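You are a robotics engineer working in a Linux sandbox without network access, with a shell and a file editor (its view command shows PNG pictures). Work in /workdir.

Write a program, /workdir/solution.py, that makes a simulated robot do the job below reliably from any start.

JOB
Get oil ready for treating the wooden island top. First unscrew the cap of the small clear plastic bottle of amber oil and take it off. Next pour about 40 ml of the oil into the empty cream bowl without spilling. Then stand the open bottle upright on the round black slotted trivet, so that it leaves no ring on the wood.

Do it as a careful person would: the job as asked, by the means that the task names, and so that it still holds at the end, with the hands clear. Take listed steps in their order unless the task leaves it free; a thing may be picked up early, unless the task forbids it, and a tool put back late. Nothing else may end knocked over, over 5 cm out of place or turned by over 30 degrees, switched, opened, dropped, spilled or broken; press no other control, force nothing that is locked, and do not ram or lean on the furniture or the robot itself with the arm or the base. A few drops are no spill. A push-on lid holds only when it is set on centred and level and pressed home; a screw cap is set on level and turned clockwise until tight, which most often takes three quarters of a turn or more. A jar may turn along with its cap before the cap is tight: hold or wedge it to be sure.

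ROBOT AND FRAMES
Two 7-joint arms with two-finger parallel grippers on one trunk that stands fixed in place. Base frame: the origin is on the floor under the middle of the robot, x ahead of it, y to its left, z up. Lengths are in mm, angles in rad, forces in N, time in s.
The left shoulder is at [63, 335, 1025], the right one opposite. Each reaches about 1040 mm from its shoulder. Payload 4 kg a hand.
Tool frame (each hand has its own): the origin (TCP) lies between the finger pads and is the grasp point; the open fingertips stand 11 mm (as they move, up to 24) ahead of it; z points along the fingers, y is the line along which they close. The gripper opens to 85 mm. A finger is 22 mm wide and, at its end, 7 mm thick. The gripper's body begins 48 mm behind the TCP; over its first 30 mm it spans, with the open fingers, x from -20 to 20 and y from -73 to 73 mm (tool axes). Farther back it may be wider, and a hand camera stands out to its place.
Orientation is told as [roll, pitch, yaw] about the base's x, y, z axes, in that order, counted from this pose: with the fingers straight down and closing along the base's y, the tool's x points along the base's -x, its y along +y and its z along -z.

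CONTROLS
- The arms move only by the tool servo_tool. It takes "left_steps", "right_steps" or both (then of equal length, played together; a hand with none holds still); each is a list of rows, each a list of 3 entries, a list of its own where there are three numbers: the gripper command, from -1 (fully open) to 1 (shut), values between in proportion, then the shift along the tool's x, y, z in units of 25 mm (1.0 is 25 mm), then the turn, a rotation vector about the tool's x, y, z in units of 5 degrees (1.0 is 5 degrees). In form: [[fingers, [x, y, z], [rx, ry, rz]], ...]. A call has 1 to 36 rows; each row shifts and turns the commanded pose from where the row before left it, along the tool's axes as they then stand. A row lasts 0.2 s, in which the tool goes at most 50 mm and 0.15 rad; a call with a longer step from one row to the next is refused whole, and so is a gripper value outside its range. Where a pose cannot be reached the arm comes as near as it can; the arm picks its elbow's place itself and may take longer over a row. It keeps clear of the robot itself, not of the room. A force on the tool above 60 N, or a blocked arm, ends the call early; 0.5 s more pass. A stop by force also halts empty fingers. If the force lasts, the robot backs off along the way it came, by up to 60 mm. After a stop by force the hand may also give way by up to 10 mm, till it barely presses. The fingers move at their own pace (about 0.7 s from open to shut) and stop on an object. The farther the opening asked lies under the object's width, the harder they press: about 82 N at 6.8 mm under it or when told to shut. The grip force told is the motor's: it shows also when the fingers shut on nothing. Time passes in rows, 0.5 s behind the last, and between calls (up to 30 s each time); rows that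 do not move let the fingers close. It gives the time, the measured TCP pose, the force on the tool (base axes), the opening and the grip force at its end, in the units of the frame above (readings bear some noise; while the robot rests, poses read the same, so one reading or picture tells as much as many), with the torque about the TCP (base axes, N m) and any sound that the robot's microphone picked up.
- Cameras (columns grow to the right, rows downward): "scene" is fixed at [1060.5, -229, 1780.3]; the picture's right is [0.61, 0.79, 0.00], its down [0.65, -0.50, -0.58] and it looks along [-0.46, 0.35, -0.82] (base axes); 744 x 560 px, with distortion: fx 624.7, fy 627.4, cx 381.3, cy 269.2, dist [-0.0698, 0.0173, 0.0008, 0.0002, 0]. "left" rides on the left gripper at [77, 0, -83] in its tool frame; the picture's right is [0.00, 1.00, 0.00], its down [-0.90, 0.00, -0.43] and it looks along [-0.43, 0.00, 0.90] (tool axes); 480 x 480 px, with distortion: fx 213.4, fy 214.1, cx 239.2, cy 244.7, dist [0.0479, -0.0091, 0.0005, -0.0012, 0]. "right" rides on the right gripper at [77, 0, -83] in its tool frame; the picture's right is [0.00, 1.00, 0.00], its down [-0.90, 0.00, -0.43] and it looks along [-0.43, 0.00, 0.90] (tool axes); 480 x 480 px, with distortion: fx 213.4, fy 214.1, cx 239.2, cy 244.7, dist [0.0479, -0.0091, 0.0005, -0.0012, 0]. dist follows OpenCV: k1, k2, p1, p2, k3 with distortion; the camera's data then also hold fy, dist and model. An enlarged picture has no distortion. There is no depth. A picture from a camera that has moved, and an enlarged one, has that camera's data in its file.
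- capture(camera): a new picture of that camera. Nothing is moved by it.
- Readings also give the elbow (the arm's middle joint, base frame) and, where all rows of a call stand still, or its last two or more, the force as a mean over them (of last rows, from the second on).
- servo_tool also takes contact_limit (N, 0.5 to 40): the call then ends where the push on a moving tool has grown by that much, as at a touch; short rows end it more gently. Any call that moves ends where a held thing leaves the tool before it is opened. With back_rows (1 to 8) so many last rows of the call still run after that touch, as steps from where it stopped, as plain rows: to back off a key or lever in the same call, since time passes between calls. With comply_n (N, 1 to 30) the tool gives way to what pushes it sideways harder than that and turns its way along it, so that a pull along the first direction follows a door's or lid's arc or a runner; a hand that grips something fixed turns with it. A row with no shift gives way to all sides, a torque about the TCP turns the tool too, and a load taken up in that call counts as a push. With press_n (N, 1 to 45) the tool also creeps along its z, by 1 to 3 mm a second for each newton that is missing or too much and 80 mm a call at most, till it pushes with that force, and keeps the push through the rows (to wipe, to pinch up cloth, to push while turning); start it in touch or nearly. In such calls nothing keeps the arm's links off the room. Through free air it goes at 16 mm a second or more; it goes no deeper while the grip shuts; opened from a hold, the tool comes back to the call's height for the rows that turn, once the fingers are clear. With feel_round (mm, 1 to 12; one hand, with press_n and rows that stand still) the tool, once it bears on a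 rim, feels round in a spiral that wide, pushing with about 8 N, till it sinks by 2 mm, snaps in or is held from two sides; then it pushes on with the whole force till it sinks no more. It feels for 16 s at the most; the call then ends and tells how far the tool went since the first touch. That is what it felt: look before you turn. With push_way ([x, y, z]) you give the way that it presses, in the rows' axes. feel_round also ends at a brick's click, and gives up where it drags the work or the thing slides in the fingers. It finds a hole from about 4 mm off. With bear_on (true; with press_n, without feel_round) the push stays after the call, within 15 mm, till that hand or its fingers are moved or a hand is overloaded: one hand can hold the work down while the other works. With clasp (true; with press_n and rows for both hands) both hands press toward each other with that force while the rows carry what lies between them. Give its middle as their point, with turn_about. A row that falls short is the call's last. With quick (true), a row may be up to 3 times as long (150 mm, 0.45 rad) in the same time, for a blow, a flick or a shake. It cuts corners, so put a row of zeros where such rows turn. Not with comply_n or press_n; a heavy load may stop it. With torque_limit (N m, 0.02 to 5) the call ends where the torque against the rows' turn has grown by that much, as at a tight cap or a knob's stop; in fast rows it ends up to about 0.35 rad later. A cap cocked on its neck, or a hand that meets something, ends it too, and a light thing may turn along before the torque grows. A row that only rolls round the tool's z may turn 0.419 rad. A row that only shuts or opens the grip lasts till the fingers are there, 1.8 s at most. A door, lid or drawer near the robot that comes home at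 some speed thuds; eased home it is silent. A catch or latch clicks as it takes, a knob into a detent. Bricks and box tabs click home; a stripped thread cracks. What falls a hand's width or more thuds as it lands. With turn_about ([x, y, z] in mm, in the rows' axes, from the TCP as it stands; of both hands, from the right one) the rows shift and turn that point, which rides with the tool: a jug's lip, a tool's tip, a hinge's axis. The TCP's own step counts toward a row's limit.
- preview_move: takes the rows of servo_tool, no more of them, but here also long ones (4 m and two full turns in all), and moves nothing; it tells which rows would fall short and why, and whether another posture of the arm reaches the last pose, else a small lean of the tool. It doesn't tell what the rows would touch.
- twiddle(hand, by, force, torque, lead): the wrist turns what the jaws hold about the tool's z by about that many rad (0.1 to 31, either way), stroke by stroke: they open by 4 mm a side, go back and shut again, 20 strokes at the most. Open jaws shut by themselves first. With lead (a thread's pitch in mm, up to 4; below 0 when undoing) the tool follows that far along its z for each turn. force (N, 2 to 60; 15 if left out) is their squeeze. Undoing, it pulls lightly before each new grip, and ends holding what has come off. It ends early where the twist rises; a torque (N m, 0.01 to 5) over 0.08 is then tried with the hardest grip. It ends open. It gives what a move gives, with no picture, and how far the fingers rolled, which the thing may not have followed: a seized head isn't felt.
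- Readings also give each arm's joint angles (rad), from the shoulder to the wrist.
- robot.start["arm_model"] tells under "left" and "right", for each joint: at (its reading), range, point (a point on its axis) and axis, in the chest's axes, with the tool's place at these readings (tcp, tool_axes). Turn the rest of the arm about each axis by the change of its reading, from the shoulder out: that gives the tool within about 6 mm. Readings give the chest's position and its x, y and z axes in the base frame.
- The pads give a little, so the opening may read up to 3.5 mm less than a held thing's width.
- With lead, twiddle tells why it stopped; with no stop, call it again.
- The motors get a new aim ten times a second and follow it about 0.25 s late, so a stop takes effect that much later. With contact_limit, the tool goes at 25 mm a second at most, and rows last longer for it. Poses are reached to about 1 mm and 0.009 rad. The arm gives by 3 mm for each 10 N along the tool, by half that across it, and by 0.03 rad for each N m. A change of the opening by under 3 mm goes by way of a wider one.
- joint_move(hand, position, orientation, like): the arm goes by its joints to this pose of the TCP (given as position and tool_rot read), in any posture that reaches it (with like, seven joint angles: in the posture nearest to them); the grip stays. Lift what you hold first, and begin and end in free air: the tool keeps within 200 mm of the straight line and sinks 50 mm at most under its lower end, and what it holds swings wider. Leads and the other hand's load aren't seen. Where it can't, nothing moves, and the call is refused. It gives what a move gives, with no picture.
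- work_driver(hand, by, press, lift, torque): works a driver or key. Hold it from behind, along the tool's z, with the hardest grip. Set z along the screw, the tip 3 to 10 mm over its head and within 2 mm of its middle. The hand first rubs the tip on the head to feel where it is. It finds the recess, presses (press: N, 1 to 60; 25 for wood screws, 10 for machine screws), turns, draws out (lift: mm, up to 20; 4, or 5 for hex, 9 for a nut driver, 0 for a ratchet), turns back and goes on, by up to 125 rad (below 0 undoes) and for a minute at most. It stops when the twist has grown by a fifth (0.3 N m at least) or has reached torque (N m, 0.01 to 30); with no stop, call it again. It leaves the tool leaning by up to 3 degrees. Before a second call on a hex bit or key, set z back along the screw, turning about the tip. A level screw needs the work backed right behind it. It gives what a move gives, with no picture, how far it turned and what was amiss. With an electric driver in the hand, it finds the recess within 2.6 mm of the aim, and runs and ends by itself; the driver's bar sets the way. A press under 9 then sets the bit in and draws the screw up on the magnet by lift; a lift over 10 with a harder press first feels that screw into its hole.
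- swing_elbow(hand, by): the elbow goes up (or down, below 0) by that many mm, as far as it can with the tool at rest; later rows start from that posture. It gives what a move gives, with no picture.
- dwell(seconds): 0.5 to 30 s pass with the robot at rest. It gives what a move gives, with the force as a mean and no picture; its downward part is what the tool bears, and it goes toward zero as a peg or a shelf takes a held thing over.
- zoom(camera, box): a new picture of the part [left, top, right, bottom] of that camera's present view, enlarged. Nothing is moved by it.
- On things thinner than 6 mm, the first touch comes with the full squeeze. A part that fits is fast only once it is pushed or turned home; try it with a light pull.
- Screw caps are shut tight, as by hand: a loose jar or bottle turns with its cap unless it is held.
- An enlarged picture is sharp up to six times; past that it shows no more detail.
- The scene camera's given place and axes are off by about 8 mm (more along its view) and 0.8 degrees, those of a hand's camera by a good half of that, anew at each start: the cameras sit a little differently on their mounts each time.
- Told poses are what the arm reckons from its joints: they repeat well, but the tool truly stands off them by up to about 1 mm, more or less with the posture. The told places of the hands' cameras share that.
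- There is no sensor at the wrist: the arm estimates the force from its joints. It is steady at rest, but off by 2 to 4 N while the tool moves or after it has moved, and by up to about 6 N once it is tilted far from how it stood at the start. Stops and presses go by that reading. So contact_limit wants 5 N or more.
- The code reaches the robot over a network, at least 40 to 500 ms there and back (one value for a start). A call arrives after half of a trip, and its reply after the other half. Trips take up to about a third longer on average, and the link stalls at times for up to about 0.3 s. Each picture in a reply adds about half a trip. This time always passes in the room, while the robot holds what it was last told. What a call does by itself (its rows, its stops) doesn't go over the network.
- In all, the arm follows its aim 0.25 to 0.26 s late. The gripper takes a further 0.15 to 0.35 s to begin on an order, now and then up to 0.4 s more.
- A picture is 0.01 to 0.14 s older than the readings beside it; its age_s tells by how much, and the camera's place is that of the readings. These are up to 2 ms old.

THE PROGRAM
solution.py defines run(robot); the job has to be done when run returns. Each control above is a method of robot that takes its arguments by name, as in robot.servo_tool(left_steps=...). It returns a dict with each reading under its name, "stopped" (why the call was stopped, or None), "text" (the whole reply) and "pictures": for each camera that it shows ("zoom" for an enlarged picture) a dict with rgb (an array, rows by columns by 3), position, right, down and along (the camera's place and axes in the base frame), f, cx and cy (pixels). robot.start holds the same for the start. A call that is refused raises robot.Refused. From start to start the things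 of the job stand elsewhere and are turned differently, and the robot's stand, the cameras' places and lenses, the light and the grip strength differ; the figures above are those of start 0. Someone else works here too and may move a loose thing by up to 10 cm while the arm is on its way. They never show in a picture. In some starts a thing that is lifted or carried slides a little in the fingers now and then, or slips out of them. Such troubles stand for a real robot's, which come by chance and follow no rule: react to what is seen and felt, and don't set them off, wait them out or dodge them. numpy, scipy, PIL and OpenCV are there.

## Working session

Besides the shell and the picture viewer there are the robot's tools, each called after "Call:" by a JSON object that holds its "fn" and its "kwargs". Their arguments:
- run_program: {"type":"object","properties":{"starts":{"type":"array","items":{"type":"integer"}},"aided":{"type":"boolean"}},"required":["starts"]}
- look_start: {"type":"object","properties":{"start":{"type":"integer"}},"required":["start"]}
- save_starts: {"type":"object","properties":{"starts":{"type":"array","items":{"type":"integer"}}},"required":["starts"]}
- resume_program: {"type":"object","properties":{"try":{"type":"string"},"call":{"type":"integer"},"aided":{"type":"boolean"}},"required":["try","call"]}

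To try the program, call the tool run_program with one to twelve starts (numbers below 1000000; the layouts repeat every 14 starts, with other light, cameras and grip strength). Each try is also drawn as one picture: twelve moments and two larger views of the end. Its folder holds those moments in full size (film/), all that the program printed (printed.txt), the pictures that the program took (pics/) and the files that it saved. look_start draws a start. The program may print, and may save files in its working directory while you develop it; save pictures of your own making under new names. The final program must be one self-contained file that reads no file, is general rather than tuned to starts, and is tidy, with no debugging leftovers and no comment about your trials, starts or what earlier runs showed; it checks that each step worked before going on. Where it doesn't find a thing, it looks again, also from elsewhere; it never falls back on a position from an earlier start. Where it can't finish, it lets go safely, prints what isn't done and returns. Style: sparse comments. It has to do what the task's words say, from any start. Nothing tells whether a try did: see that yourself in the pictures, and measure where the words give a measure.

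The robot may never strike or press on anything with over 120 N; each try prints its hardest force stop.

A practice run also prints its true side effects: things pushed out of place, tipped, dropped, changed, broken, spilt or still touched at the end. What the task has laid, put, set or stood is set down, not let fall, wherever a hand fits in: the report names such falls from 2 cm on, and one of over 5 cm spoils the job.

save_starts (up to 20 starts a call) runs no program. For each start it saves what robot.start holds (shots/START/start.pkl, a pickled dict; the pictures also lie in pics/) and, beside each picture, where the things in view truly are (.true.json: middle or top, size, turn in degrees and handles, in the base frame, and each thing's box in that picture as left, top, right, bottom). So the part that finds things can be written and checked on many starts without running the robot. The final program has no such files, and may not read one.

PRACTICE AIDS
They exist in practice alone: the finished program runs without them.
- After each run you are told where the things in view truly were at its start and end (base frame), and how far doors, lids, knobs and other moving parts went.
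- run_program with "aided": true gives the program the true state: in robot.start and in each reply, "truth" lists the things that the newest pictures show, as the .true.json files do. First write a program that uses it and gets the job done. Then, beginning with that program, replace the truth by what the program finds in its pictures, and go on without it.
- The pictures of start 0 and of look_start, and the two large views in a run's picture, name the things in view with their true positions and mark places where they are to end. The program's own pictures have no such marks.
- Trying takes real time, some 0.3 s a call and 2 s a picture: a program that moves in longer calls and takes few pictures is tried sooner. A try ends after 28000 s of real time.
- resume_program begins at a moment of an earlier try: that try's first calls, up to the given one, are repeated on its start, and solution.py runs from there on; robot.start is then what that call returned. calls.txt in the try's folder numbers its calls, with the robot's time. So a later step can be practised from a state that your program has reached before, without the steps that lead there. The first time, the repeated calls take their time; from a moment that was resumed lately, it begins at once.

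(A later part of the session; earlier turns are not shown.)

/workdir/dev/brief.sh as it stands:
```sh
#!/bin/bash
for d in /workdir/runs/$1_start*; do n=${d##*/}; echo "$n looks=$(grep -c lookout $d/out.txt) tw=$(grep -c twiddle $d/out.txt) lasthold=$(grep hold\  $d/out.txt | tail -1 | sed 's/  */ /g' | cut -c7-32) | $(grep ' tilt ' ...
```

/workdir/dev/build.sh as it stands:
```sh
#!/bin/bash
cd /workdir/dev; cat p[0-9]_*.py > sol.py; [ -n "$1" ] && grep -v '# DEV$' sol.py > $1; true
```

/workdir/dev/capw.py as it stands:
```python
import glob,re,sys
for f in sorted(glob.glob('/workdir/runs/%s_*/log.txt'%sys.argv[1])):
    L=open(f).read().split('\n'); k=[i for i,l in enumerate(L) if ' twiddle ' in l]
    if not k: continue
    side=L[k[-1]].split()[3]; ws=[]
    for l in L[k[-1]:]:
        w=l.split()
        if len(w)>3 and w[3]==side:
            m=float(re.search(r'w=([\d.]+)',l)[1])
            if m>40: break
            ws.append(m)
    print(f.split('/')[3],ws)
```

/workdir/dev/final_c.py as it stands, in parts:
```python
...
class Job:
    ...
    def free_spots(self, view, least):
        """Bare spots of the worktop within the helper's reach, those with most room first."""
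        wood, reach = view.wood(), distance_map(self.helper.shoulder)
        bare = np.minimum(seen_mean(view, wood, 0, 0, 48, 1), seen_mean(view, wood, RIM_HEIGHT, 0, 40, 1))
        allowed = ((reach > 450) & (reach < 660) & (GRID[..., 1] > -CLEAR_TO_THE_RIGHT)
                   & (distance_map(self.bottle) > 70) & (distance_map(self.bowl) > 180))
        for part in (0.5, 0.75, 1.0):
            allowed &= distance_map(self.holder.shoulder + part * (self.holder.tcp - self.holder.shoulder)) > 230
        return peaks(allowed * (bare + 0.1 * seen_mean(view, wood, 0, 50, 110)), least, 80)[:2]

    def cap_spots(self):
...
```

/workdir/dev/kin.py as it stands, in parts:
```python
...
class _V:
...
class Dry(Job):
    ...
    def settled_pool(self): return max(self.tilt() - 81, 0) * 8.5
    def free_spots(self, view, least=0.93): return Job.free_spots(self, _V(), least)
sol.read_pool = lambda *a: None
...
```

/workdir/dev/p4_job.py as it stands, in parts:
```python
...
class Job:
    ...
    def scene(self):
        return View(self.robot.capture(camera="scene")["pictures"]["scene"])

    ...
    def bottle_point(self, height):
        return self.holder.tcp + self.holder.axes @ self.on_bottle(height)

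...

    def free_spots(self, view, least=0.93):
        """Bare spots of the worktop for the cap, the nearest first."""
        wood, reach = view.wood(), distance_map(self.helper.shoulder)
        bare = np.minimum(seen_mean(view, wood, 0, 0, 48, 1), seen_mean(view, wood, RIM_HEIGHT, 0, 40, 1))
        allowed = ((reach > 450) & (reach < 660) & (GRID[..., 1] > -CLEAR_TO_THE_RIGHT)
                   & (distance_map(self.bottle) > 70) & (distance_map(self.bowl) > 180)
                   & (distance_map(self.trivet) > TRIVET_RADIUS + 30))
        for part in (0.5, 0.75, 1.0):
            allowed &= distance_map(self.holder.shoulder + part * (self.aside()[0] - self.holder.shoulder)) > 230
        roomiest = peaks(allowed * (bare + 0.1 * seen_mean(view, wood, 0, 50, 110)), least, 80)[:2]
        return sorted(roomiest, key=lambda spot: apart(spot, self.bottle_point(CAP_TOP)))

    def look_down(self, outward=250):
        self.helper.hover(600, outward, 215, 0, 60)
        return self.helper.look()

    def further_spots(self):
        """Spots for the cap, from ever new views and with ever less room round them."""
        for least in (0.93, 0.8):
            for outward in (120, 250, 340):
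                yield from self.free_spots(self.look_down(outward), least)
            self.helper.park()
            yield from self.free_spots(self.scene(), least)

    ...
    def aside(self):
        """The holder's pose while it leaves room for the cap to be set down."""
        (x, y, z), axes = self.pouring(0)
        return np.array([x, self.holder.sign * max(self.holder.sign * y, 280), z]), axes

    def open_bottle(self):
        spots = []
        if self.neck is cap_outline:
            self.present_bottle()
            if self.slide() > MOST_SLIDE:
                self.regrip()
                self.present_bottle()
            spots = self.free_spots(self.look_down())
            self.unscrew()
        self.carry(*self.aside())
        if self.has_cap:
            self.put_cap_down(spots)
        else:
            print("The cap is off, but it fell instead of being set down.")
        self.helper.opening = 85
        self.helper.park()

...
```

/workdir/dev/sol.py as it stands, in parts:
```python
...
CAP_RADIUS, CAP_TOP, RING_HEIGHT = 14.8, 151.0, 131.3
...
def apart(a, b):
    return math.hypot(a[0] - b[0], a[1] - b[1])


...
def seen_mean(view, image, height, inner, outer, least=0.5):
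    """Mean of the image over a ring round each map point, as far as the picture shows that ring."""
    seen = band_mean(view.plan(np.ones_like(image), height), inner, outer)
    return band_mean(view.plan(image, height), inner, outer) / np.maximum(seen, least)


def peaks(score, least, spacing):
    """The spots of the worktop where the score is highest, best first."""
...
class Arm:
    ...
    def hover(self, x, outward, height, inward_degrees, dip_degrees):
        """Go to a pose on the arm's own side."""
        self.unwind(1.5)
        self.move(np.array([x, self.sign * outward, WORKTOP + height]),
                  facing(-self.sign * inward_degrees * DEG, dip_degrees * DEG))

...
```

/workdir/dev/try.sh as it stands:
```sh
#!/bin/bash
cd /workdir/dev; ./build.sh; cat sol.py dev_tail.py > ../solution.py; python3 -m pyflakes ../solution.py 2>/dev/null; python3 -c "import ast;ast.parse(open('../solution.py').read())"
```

```bash
cd /workdir/dev; python3 - <<'E'
s=open('p4_job.py').read()
s=s.replace('''    def free_spots(self, view, least=0.93):
        """Bare spots of the worktop for the cap, the nearest first."""''','''    def free_spots(self, view, other_hand, least=0.93):
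        """Bare spots of the worktop within the helper's reach, those with most room first."""''')
s=s.replace("part * (self.aside()[0] - self.holder.shoulder)","part * (other_hand - self.holder.shoulder)")
s=s.replace('''        roomiest = peaks(allowed * (bare + 0.1 * seen_mean(view, wood, 0, 50, 110)), least, 80)[:2]
        return sorted(roomiest, key=lambda spot: apart(spot, self.bottle_point(CAP_TOP)))
''','''        return peaks(allowed * (bare + 0.1 * seen_mean(view, wood, 0, 50, 110)), least, 80)[:2]
''')
s=s.replace("self.helper.hover(600, outward, 215, 0, 60)","self.helper.hover(600, outward, 275, 0, 60)")
s=s.replace("self.free_spots(self.look_down(outward), least)","self.free_spots(self.look_down(outward), self.holder.tcp, least)")
s=s.replace("self.free_spots(self.scene(), least)","self.free_spots(self.scene(), self.holder.tcp, least)")
s=s.replace('''            spots = self.free_spots(self.look_down())
''','''            spots = self.free_spots(self.look_down(), self.aside()[0])
            spots.sort(key=lambda spot: apart(spot, self.holder.tcp))
''')
open('p4_job.py','w').write(s)
s=open('kin.py').read()
s=s.replace("def free_spots(self, view, least=0.93): return Job.free_spots(self, _V(), least)","def free_spots(self, view, o, least=0.93): return Job.free_spots(self, _V(), o, least)")
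open('kin.py','w').write(s)
E
./build.sh; python3 kin.py | cut -c1-140 | grep -v "q6 1.7 $"; ./try.sh; sed -n '/^    # ---- the cap/,/^    # ---- pouring/p' p4_job.py
```

```text
    # ---- the cap

    def present_bottle(self):
        """Hold the bottle between the arms, leaning toward the helper."""
        holder, helper = self.holder, self.helper
        place = np.array([650.0, -40.0 * holder.sign, WORKTOP + CARRY_HEIGHT + GRIP_HEIGHT])
        axes = turn(level(helper.radial(place) - math.pi / 2), 18 * DEG) @ facing(holder.radial(place), self.dip)
        self.carry(place - axes @ self.on_bottle(GRIP_HEIGHT), axes)

    def unscrew(self):
        """Turn the cap off; where it stays on the neck, try a light pull before turning it further."""
        helper = self.helper
        for turning in (True, False) * 3:
            top, axis = self.bottle_point(CAP_TOP), self.bottle_axis()
            axes = turn_onto(UP, axis) @ facing(helper.radial(top), 90 * DEG)
            helper.move(top + 48 * axis, axes)
            helper.opening = 48
            helper.move(top + 9 * axis, axes, step=10)
            if turning:
                helper.call("twiddle", hand=helper.side, by=-12, force=40, torque=2.0, lead=-3)
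                print('  twiddle', helper.readings['stopped'], helper.width, helper.readings['strokes'])  # DEV
                helper.opening = helper.width - CAP_SQUEEZE
            else:
                helper.fingers(2 * CAP_RADIUS - CAP_SQUEEZE - 0.5)
            self.has_cap = self.draw_cap(axis)
            if not self.has_cap:
                helper.fingers(48)
                helper.move(top + 54 * axis, step=10)
            self.check_hold(cap_outline, ring_outline)
            if self.has_cap or not self.cap_is_on():
                self.neck = ring_outline
                return
            helper.unwind()
        raise Trouble("the cap doesn't come off")

    def draw_cap(self, axis):
        """Draw the cap off the neck; False unless it comes along freely."""
        helper = self.helper
        if abs(helper.width - 2 * CAP_RADIUS) > 2.5:
            return False
        try:
            return not helper.feel(helper.tcp + 45 * axis, limit=12) and helper.width > helper.opening + 1
        except Slipped:
            return False

    def cap_is_on(self):
        ring = self.bottle_point(RING_HEIGHT)
        return shows_cap(self.holder.look_closely(ring, 45), ring, self.bottle_axis())

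    def free_spots(self, view, other_hand, least=0.93):
        """Bare spots of the worktop within the helper's reach, those with most room first."""
        wood, reach = view.wood(), distance_map(self.helper.shoulder)
        bare = np.minimum(seen_mean(view, wood, 0, 0, 48, 1), seen_mean(view, wood, RIM_HEIGHT, 0, 40, 1))
        allowed = ((reach > 450) & (reach < 660) & (GRID[..., 1] > -CLEAR_TO_THE_RIGHT)
                   & (distance_map(self.bottle) > 70) & (distance_map(self.bowl) > 180)
                   & (distance_map(self.trivet) > TRIVET_RADIUS + 30))
        for part in (0.5, 0.75, 1.0):
            allowed &= distance_map(self.holder.shoulder + part * (other_hand - self.holder.shoulder)) > 230
        return peaks(allowed * (bare + 0.1 * seen_mean(view, wood, 0, 50, 110)), least, 80)[:2]

    def look_down(self, outward=250):
        self.helper.hover(600, outward, 275, 0, 60)
        return self.helper.look()

    def further_spots(self):
        """Spots for the cap, from ever new views and with ever less room round them."""
        for least in (0.93, 0.8):
            for outward in (120, 250, 340):
                yield from self.free_spots(self.look_down(outward), self.holder.tcp, least)
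            self.helper.park()
            yield from self.free_spots(self.scene(), self.holder.tcp, least)

    def put_cap_down(self, spots=()):
        arm = self.helper
        arm.unwind(2.3)
        for spot in itertools.chain(spots, self.further_spots()):
            axes, leaning = (turn_onto(arm.axes[:, 2], facing(arm.radial(spot), dip * DEG)[:, 2]) @ arm.axes
                             for dip in (90, 75))
            arm.move(spot + 135 * UP, leaning, step=22)
            arm.move(spot + 45 * UP, axes, step=20)
            touched = arm.feel(spot + 16 * UP, axes)
            if touched and arm.tcp[2] > WORKTOP + 33:
                touched = arm.feel(spot + 16 * UP, axes)
            print('  cap spot', spot, touched, arm.tcp)  # DEV
            if touched and arm.tcp[2] <= WORKTOP + 33:
                arm.fingers(55)
                self.has_cap = False
            arm.move(spot + 45 * UP, axes)
            arm.move(spot + 135 * UP, leaning)
            if not self.has_cap:
                return
        raise Trouble("there is no free spot for the cap")

    def aside(self):
        """The holder's pose while it leaves room for the cap to be set down."""
        (x, y, z), axes = self.pouring(0)
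        return np.array([x, self.holder.sign * max(self.holder.sign * y, 280), z]), axes

    def open_bottle(self):
        spots = []
        if self.neck is cap_outline:
            self.present_bottle()
            if self.slide() > MOST_SLIDE:
                self.regrip()
                self.present_bottle()
            spots = self.free_spots(self.look_down(), self.aside()[0])
            spots.sort(key=lambda spot: apart(spot, self.holder.tcp))
            self.unscrew()
        self.carry(*self.aside())
        if self.has_cap:
            self.put_cap_down(spots)
        else:
            print("The cap is off, but it fell instead of being set down.")
        self.helper.opening = 85
        self.helper.park()

    # ---- pouring
```

Call:
{"fn": "run_program", "kwargs": {"starts": [170,151,159,121,142,48], "aided": true}}

```text
start 170: the program ran to its end; ended at 233 s after 115 calls; force stops 0; side effects: none; picture: runs/050_start170/film.png
truly, at the start (base frame, mm): block oil bottle middle [865.0, -81.0, 989.0], turned 175.0 degrees; prep bowl middle [758.0, 234.0, 949.0], turned 123.0 degrees; trivet top [836.0, -236.0, 933.0], turned -16.0 degrees
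truly, at the end (base frame, mm): block oil bottle middle [839.0, -236.0, 1007.0], turned 158.0 degrees; prep bowl middle [758.0, 234.0, 949.0], turned 123.0 degrees; trivet top [836.0, -236.0, 933.0], turned -16.0 degrees; lid middle [750.0, -41.0, 923.0], turned 106.0 degrees; trivet middle [836.0, -236.0, 924.0], turned -16.0 degrees; wooden spoon middle [680.0, -399.0, 923.0], turned 92.0 degrees; turner middle [710.0, -621.0, 1063.0], turned 90.0 degrees; slotted spoon middle [689.0, -638.0, 1061.0], turned 97.0 degrees; wooden spatula middle [734.0, -647.0, 1051.0], turned 78.0 degrees; kitchen scale middle [900.0, -469.0, 924.0], turned 90.0 degrees; utensil crock middle [710.0, -679.0, 988.0], turned 0.0 degrees; egg middle [1014.0, 22.0, 943.0], turned -132.0 degrees; egg bowl middle [1010.0, 41.0, 949.0], turned 0.0 degrees; kitchen scale tare button middle [986.0, -414.0, 934.0], slid to -0.0 (shut 0.0, open 2.0); egg middle [1014.0, 65.0, 944.0], turned -160.0 degrees
truly, parts that move: gadget drawer slides from 0 (shut) to 470 (open) mm: 0 at the start, 0 to 0 on the way, 0 at the end; kitchen scale tare button slides from 0 (shut) to 2 (open) mm: -0 at the start, -0 to -0 on the way, -0 at the end

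start 151: the program ran to its end; ended at 221 s after 109 calls; force stops 0; side effects: none; picture: runs/050_start151/film.png
truly, at the start (base frame, mm): block oil bottle middle [634.0, -63.0, 989.0], turned 89.0 degrees; prep bowl middle [916.0, 249.0, 949.0], turned 163.0 degrees; trivet top [789.0, -28.0, 933.0], turned 83.0 degrees; lid middle [634.0, -63.0, 1058.0], turned 89.0 degrees
truly, at the end (base frame, mm): block oil bottle middle [788.0, -29.0, 1007.0], turned 104.0 degrees; prep bowl middle [916.0, 249.0, 949.0], turned 163.0 degrees; trivet top [789.0, -28.0, 933.0], turned 83.0 degrees; trivet middle [789.0, -28.0, 924.0], turned 83.0 degrees; lid middle [688.0, -195.0, 923.0], turned 43.0 degrees; wooden spoon middle [745.0, -430.0, 923.0], turned 92.0 degrees; gadget drawer middle [806.0, 96.0, 769.0], slid to 0.0 (shut 0.0, open 470.0)
truly, parts that move: gadget drawer slides from 0 (shut) to 470 (open) mm: 0 at the start, 0 to 0 on the way, 0 at the end; cloth drawer slides from 0 (shut) to 470 (open) mm: 0 at the start, 0 to 0 on the way, 0 at the end; kitchen scale tare button slides from 0 (shut) to 2 (open) mm: -0 at the start, -0 to -0 on the way, -0 at the end

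start 159: the program ran to its end; ended at 281 s after 133 calls; force stops 0; side effects: none; picture: runs/050_start159/film.png
truly, at the start (base frame, mm): block oil bottle middle [758.0, -54.0, 989.0], turned 84.0 degrees; prep bowl middle [685.0, 187.0, 949.0], turned 126.0 degrees; trivet top [940.0, -305.0, 933.0], turned -179.0 degrees; lid middle [758.0, -54.0, 1058.0], turned 84.0 degrees
truly, at the end (base frame, mm): block oil bottle middle [943.0, -304.0, 1007.0], turned 77.0 degrees; prep bowl middle [685.0, 187.0, 949.0], turned 126.0 degrees; trivet top [940.0, -305.0, 933.0], turned -179.0 degrees; wooden spoon middle [739.0, -430.0, 923.0], turned 92.0 degrees; trivet middle [940.0, -305.0, 924.0], turned -179.0 degrees; egg middle [1073.0, -9.0, 943.0], turned -132.0 degrees; egg bowl middle [1069.0, 10.0, 949.0], turned 0.0 degrees; kitchen scale middle [959.0, -500.0, 924.0], turned 90.0 degrees; egg middle [1073.0, 34.0, 944.0], turned -160.0 degrees; kitchen scale tare button middle [1045.0, -445.0, 934.0], slid to -0.0 (shut 0.0, open 2.0)
truly, parts that move: gadget drawer slides from 0 (shut) to 470 (open) mm: 0 at the start, 0 to 0 on the way, 0 at the end; kitchen scale tare button slides from 0 (shut) to 2 (open) mm: -0 at the start, -0 to -0 on the way, -0 at the end

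start 121: the program ran to its end; ended at 254 s after 119 calls; force stops 0; side effects: none; picture: runs/050_start121/film.png
truly, at the start (base frame, mm): block oil bottle middle [500.0, -2.0, 989.0], turned -169.0 degrees; prep bowl middle [746.0, 212.0, 949.0], turned 35.0 degrees; trivet top [661.0, -223.0, 933.0], turned -67.0 degrees; lid middle [500.0, -2.0, 1058.0], turned -169.0 degrees; wooden spoon middle [481.0, -430.0, 923.0], turned 92.0 degrees; trivet middle [661.0, -223.0, 924.0], turned -67.0 degrees
truly, at the end (base frame, mm): block oil bottle middle [659.0, -224.0, 1007.0], turned -141.0 degrees; prep bowl middle [746.0, 212.0, 949.0], turned 35.0 degrees; trivet top [661.0, -223.0, 933.0], turned -67.0 degrees; lid middle [625.0, -60.0, 923.0], turned -174.0 degrees; trivet middle [661.0, -223.0, 924.0], turned -67.0 degrees; wooden spoon middle [481.0, -430.0, 923.0], turned 92.0 degrees; egg middle [815.0, -9.0, 943.0], turned -132.0 degrees; egg bowl middle [811.0, 10.0, 949.0], turned 0.0 degrees; egg middle [815.0, 34.0, 944.0], turned -160.0 degrees; turner middle [511.0, -652.0, 1063.0], turned 90.0 degrees; slotted spoon middle [490.0, -669.0, 1061.0], turned 97.0 degrees; wooden spatula middle [535.0, -678.0, 1051.0], turned 78.0 degrees; kitchen scale middle [701.0, -500.0, 924.0], turned 90.0 degrees; rice cup middle [940.0, -170.0, 965.0], turned 0.0 degrees; kitchen scale tare button middle [787.0, -445.0, 934.0], slid to -0.0 (shut 0.0, open 2.0); utensil crock middle [511.0, -710.0, 988.0], turned 0.0 degrees
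truly, parts that move: gadget drawer slides from 0 (shut) to 470 (open) mm: 0 at the start, 0 to 0 on the way, 0 at the end; kitchen scale tare button slides from 0 (shut) to 2 (open) mm: -0 at the start, -0 to -0 on the way, -0 at the end

start 142: the program ran to its end; ended at 205 s after 104 calls; force stops 0; side effects: none; picture: runs/050_start142/film.png
truly, at the start (base frame, mm): block oil bottle middle [865.0, -81.0, 989.0], turned 175.0 degrees; prep bowl middle [758.0, 234.0, 949.0], turned 123.0 degrees; trivet top [836.0, -236.0, 933.0], turned -16.0 degrees
truly, at the end (base frame, mm): block oil bottle middle [837.0, -235.0, 1007.0], turned 159.0 degrees; prep bowl middle [758.0, 234.0, 949.0], turned 123.0 degrees; trivet top [836.0, -236.0, 933.0], turned -16.0 degrees; lid middle [685.0, -116.0, 923.0], turned 133.0 degrees; wooden spoon middle [680.0, -399.0, 923.0], turned 92.0 degrees; trivet middle [836.0, -236.0, 924.0], turned -16.0 degrees; turner middle [710.0, -621.0, 1063.0], turned 90.0 degrees; slotted spoon middle [689.0, -638.0, 1061.0], turned 97.0 degrees; wooden spatula middle [734.0, -647.0, 1051.0], turned 78.0 degrees; utensil crock middle [710.0, -679.0, 988.0], turned 0.0 degrees; kitchen scale middle [900.0, -469.0, 924.0], turned 90.0 degrees; egg middle [1014.0, 22.0, 943.0], turned -132.0 degrees; egg bowl middle [1010.0, 41.0, 949.0], turned 0.0 degrees; egg middle [1014.0, 65.0, 944.0], turned -160.0 degrees; kitchen scale tare button middle [986.0, -414.0, 934.0], slid to -0.0 (shut 0.0, open 2.0)
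truly, parts that move: gadget drawer slides from 0 (shut) to 470 (open) mm: 0 at the start, 0 to 0 on the way, 0 at the end; kitchen scale tare button slides from 0 (shut) to 2 (open) mm: -0 at the start, -0 to -0 on the way, -0 at the end

start 48: the program ran to its end; ended at 248 s after 116 calls; force stops 0; side effects: none; picture: runs/050_start48/film.png
truly, at the start (base frame, mm): block oil bottle middle [660.0, 202.0, 989.0], turned -129.0 degrees; prep bowl middle [853.0, 378.0, 949.0], turned 57.0 degrees; trivet top [674.0, -98.0, 933.0], turned 73.0 degrees; lid middle [660.0, 202.0, 1058.0], turned -129.0 degrees; trivet middle [674.0, -98.0, 924.0], turned 73.0 degrees
truly, at the end (base frame, mm): block oil bottle middle [679.0, -99.0, 1007.0], turned -139.0 degrees; prep bowl middle [853.0, 378.0, 949.0], turned 57.0 degrees; trivet top [674.0, -98.0, 933.0], turned 73.0 degrees; trivet middle [674.0, -98.0, 924.0], turned 73.0 degrees; wooden spoon middle [639.0, -380.0, 923.0], turned 92.0 degrees; lid middle [720.0, -285.0, 923.0], turned -170.0 degrees; turner middle [669.0, -602.0, 1063.0], turned 90.0 degrees
truly, parts that move: gadget drawer slides from 0 (shut) to 470 (open) mm: 0 at the start, 0 to 0 on the way, 0 at the end; kitchen scale tare button slides from 0 (shut) to 2 (open) mm: -0 at the start, -0 to -0 on the way, -0 at the end; cloth drawer slides from 0 (shut) to 470 (open) mm: 0 at the start, 0 to 0 on the way, 0 at the end
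```

```bash
cd /workdir/dev; cp final_c.py ../solution.py; ./brief.sh 050 | cut -c1-220; grep "cap spot" ../runs/050_*/out.txt | cut -c9-; python3 capw.py 050; awk '/twiddle/{p=1} p{print} /w=5[45]\./&&p&&/right/{n++} n>2{exit}' ../runs/050_start170/log.txt | cut -c1-170 | head -14
```

```text
050_start121 looks=1 tw=1 lasthold=[ 62.4 -1.3 -11. ] 11.9 [' | 82.41:7.6(3) 84.77:34.8(7) 85.30:35.8(3) 85.81:37.9(3)  | 
050_start142 looks=1 tw=1 lasthold=[ 53.5 0.1 -23.3] 19.8 ['0 | 82.30:8.3(3) 84.39:31.8(4) 85.42:39.1(3)  | 
050_start151 looks=1 tw=1 lasthold=[ 62.7 0.9 -14.8] 11.7 ['0 | 82.75:15.9(4) 85.10:36.8(4) 85.29:38.9(3)  | 
050_start159 looks=2 tw=1 lasthold=[ 50.1 1.1 -22. ] 14.4 ['0 | 82.47:7.5(3) 84.82:32.8(5) 85.31:33.5(3) 86.00:40.9(4)  | 
050_start170 looks=1 tw=1 lasthold=[ 56.2 0.2 -17.2] 13.6 ['0 | 82.59:11.1(4) 84.59:28.0(4) 85.72:35.5(3) 86.21:44.4(5)  | Starting the step anew: the right hand lost what it held.;The cap is off, but it fell instead of 
050_start48 looks=1 tw=1 lasthold=[ 59.6 0.8 -16.1] 12.8 ['0 | 82.71:16.4(6) 84.75:31.2(4) 85.72:42.2(6)  | 
050_start121/out.txt:  cap spot [624. -60. 915.] True [624.5 -59.9 939.8]
050_start142/out.txt:  cap spot [ 684. -116.  915.] True [ 684.2 -116.2  939.6]
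050_start151/out.txt:  cap spot [ 688. -196.  915.] True [ 687.9 -195.9  938.7]
050_start159/out.txt:  cap spot [696. 376. 915.] True [695.8 375.8 938.7]
050_start48/out.txt:  cap spot [ 720. -284.  915.] True [ 719.5 -284.6  938.7]
050_start121 [29.2, 29.2, 29.2, 29.2, 29.2, 29.2]
050_start142 [29.5, 29.5, 29.5, 29.5, 29.5, 29.5]
050_start151 [29.6, 29.6, 29.6, 29.6, 29.6, 29.6]
050_start159 [29.3, 29.3, 29.3, 29.3, 29.3, 29.3]
050_start170 [29.7, 29.7, 29.7, 25.9]
050_start48 [29.2, 29.2, 29.2, 29.2, 29.2, 29.2]
27 twiddle t=64.7 right [620.8, -55.9, 1173.5] q=[0.251, 0.632, -0.574, 0.677, 0.393, 1.593, 2.824] F=[-1.4, 1.5, 0.2] w=29.7 it has come off its thread and is still held
28 servo_tool t=67.9 right [607.9, -61.6, 1217.0] q=[0.298, 0.635, -0.564, 0.506, 0.405, 1.747, 2.855] F=[0.3, 0.0, -0.5] w=29.7 None | []
29 zoom {'camera': 'left', 'box': [101, 58, 383, 340]} [('block oil bottle', [647.0, -42.0, 1085.0], 18), ('lid', [613.0, -59.0, 1203.0], 18)]
30 servo_tool t=74.0 left [660.7, 417.0, 1083.6] q=[-0.328, 0.37, 0.026, 2.217, 0.553, -0.866, -0.291] F=[-1.5, 1.0, -3.0] w=52.5 None | []
31 zoom {'camera': 'left', 'box': [99, 57, 385, 343]} [('block oil bottle', [662.0, 417.0, 1091.0], 0), ('lid', [613.0, -59.0, 1203.0], 18)]
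32 servo_tool t=75.9 right [608.1, -61.5, 1216.9] q=[0.314, 0.625, -0.487, 0.513, 0.346, 1.737, 2.32] F=[-1.0, -1.3, -0.7] w=29.7 None | []
33 servo_tool t=78.8 right [684.1, -117.3, 1050.1] q=[0.134, 0.726, -0.476, 0.883, 0.351, 1.332, 2.379] F=[-0.8, -0.6, -1.5] w=25.9 stopped in row 9 (right hand): the hel
34 servo_tool t=79.5 left [662.6, 416.1, 1083.6] q=[-0.323, 0.372, 0.026, 2.213, 0.546, -0.862, -0.29] F=[-1.1, 2.1, -3.2] w=52.5 None | []
35 zoom {'camera': 'left', 'box': [96, 60, 383, 347]} [('block oil bottle', [664.0, 416.0, 1091.0], 0), ('lid', [750.0, -41.0, 923.0], 180)]
36 servo_tool t=81.7 right [684.4, -116.9, 1050.2] q=[0.202, 0.705, -0.304, 0.881, 0.225, 1.319, 1.559] F=[0.3, -0.1, -0.5] w=84.7 None | []
37 servo_tool t=86.1 right [430.1, -337.4, 1193.8] q=[-0.136, -0.236, -0.058, 1.719, -0.068, 1.133, 0.093] F=[1.8, -0.9, -1.6] w=84.7 None | []
38 servo_tool t=86.9 left [662.3, 416.3, 1084.0] q=[-0.325, 0.375, 0.026, 2.218, 0.543, -0.878, -0.286] F=[-0.9, 2.2, -2.9] w=52.5 None | []
39 servo_tool t=90.7 right [656.5, 35.1, 1185.5] q=[0.209, 0.375, -0.405, 1.388, 0.047, 0.469, 0.12] F=[1.3, 0.4, 0.0] w=84.7 None | []
40 zoom {'camera': 'right', 'box': [75, 117, 305, 346]} [('block oil bottle', [664.0, 416.0, 1091.0], 1), ('lid', [750.0, -41.0, 923.0], 180)]
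```

```bash
cd /workdir/dev && cat build.sh && ./build.sh final_d.py && wc -l final_d.py && awk 'length>120' final_d.py | head; python3 -m py_compile final_d.py && diff final_c.py final_d.py
```

```text
#!/bin/bash
cd /workdir/dev; cat p[0-9]_*.py > sol.py; [ -n "$1" ] && grep -v '# DEV$' sol.py > $1; true
1202 final_d.py
147a148,151
>     def glare(self):
>         """Where the picture is so over-exposed that no edge can show."""
>         return ramp(cv2.erode(self.log.min(-1), np.ones((7, 7))), math.log(240), math.log(248))
> 
269c273
<     side, lean = unit(across), CAP_RADIUS / np.linalg.norm(across)
---
>     side, lean = unit(across), min(CAP_RADIUS / np.linalg.norm(across), 1)
402,405c406,413
<     """The foot of a round thing, from its outer edge at that height."""
<     foot = foot + best_shift(view, tone, hoop(view.eye, foot + height * UP, radius),
<                              lattice((24, 2), (24, 2), (0, 1)), 2.0, contrast)
<     return fit_outline(view, tone, lambda p: hoop(view.eye, p + height * UP, radius), foot, [6, 6, 6], 4.0, contrast)
---
>     """The foot of a round thing, from as much of its outer edge at that height as the glare leaves."""
>     def edge(place):
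>         return hoop(view.eye, place + height * UP, radius)
> 
>     foot = foot + best_shift(view, tone, edge(foot), lattice((24, 2), (24, 2), (0, 1)), 2.0, contrast)
>     foot, share = fit_outline(view, tone, edge, foot, [6, 6, 6], 4.0, contrast)
>     lost = view.pick(view.glare(), view.project(edge(foot)[None, :, 0])).mean()
>     return foot, share / max(1 - lost, 0.5)
409c417,418
<     return fit_round(view, -view.red, foot, RIM_RADIUS, RIM_HEIGHT, 0.03)
---
>     whitest = ramp(view.log[..., 2], math.log(225), math.log(258))  # tells the bowl where colours are washed out
>     return fit_round(view, 0.2 * whitest - view.red, foot, RIM_RADIUS, RIM_HEIGHT, 0.03)
460,464d468
<     @property
<     def pinching(self):
<         """Whether the fingertips hold something as small as the cap, which calls for gentle moves."""
<         return self.opening < 2 * CAP_RADIUS
< 
497,498d500
<         if self.pinching:
<             step, turn_step = min(step, 14.0), 0.06
529,533c531,537
<     def unwind(self):
<         """Roll the last joint to the middle of its range."""
<         angle = -self.roll_sense * self.readings[self.side + "_joint angles"][6]
<         count = math.ceil(abs(angle) / (0.15 if self.pinching else 0.25)) + 1
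<         self.follow([(self.tcp, self.axes @ turn(UP, angle * k / count)) for k in range(1, count + 1)])
---
>     def unwind(self, leeway=0.0):
>         """Roll the last joint till it is within the leeway of the middle of its range."""
>         joint = self.readings[self.side + "_joint angles"][6]
>         if abs(joint) > leeway:
>             angle = self.roll_sense * (math.copysign(leeway, joint) - joint)
>             count = math.ceil(abs(angle) / 0.25) + 1
>             self.follow([(self.tcp, self.axes @ turn(UP, angle * k / count)) for k in range(1, count + 1)])
536a541
>         self.unwind(1.5)
924,926d928
<             helper.unwind()
<             if self.neck is ring_outline:
<                 helper.hover(600, 250, 215, 0, 60)
927a930
>             helper.unwind()
944c947
<     def free_spots(self, view, least):
---
>     def free_spots(self, view, other_hand, least=0.93):
949c952,953
<                    & (distance_map(self.bottle) > 70) & (distance_map(self.bowl) > 180))
---
>                    & (distance_map(self.bottle) > 70) & (distance_map(self.bowl) > 180)
>                    & (distance_map(self.trivet) > TRIVET_RADIUS + 30))
951c955
<             allowed &= distance_map(self.holder.shoulder + part * (self.holder.tcp - self.holder.shoulder)) > 230
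---
>             allowed &= distance_map(self.holder.shoulder + part * (other_hand - self.holder.shoulder)) > 230
954c958,962
<     def cap_spots(self):
---
>     def look_down(self, outward=250):
>         self.helper.hover(600, outward, 275, 0, 60)
>         return self.helper.look()
> 
>     def further_spots(self):
957,959c965,966
<             for outward in (250, 120, 340):
<                 self.helper.hover(600, outward, 215, 0, 60)
<                 yield from self.free_spots(self.helper.look(), least)
---
>             for outward in (120, 250, 340):
>                 yield from self.free_spots(self.look_down(outward), self.holder.tcp, least)
961c968
<             yield from self.free_spots(self.scene(), least)
---
>             yield from self.free_spots(self.scene(), self.holder.tcp, least)
963c970
<     def put_cap_down(self):
---
>     def put_cap_down(self, spots=()):
965,967c972,976
<         for spot in self.cap_spots():
<             axes, leaning = facing(arm.radial(spot), 90 * DEG), facing(arm.radial(spot), 75 * DEG)
<             arm.move(spot + 135 * UP, leaning)
---
>         arm.unwind(2.3)
>         for spot in itertools.chain(spots, self.further_spots()):
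>             axes, leaning = (turn_onto(arm.axes[:, 2], facing(arm.radial(spot), dip * DEG)[:, 2]) @ arm.axes
>                              for dip in (90, 75))
>             arm.move(spot + 135 * UP, leaning, step=22)
981c990,991
<     def step_aside(self):
---
>     def aside(self):
>         """The holder's pose while it leaves room for the cap to be set down."""
983c993
<         self.carry(np.array([x, self.holder.sign * max(self.holder.sign * y, 280), z]), axes)
---
>         return np.array([x, self.holder.sign * max(self.holder.sign * y, 280), z]), axes
985a996
>         spots = []
990a1002,1003
>             spots = self.free_spots(self.look_down(), self.aside()[0])
>             spots.sort(key=lambda spot: apart(spot, self.holder.tcp))
992c1005
<         self.step_aside()
---
>         self.carry(*self.aside())
994c1007
<             self.put_cap_down()
---
>             self.put_cap_down(spots)
```

```bash
cd /workdir/dev && cp final_d.py ../solution.py && grep -n "DEV\|truth\|open(" ../solution.py | head
```

```text
(no output)
```

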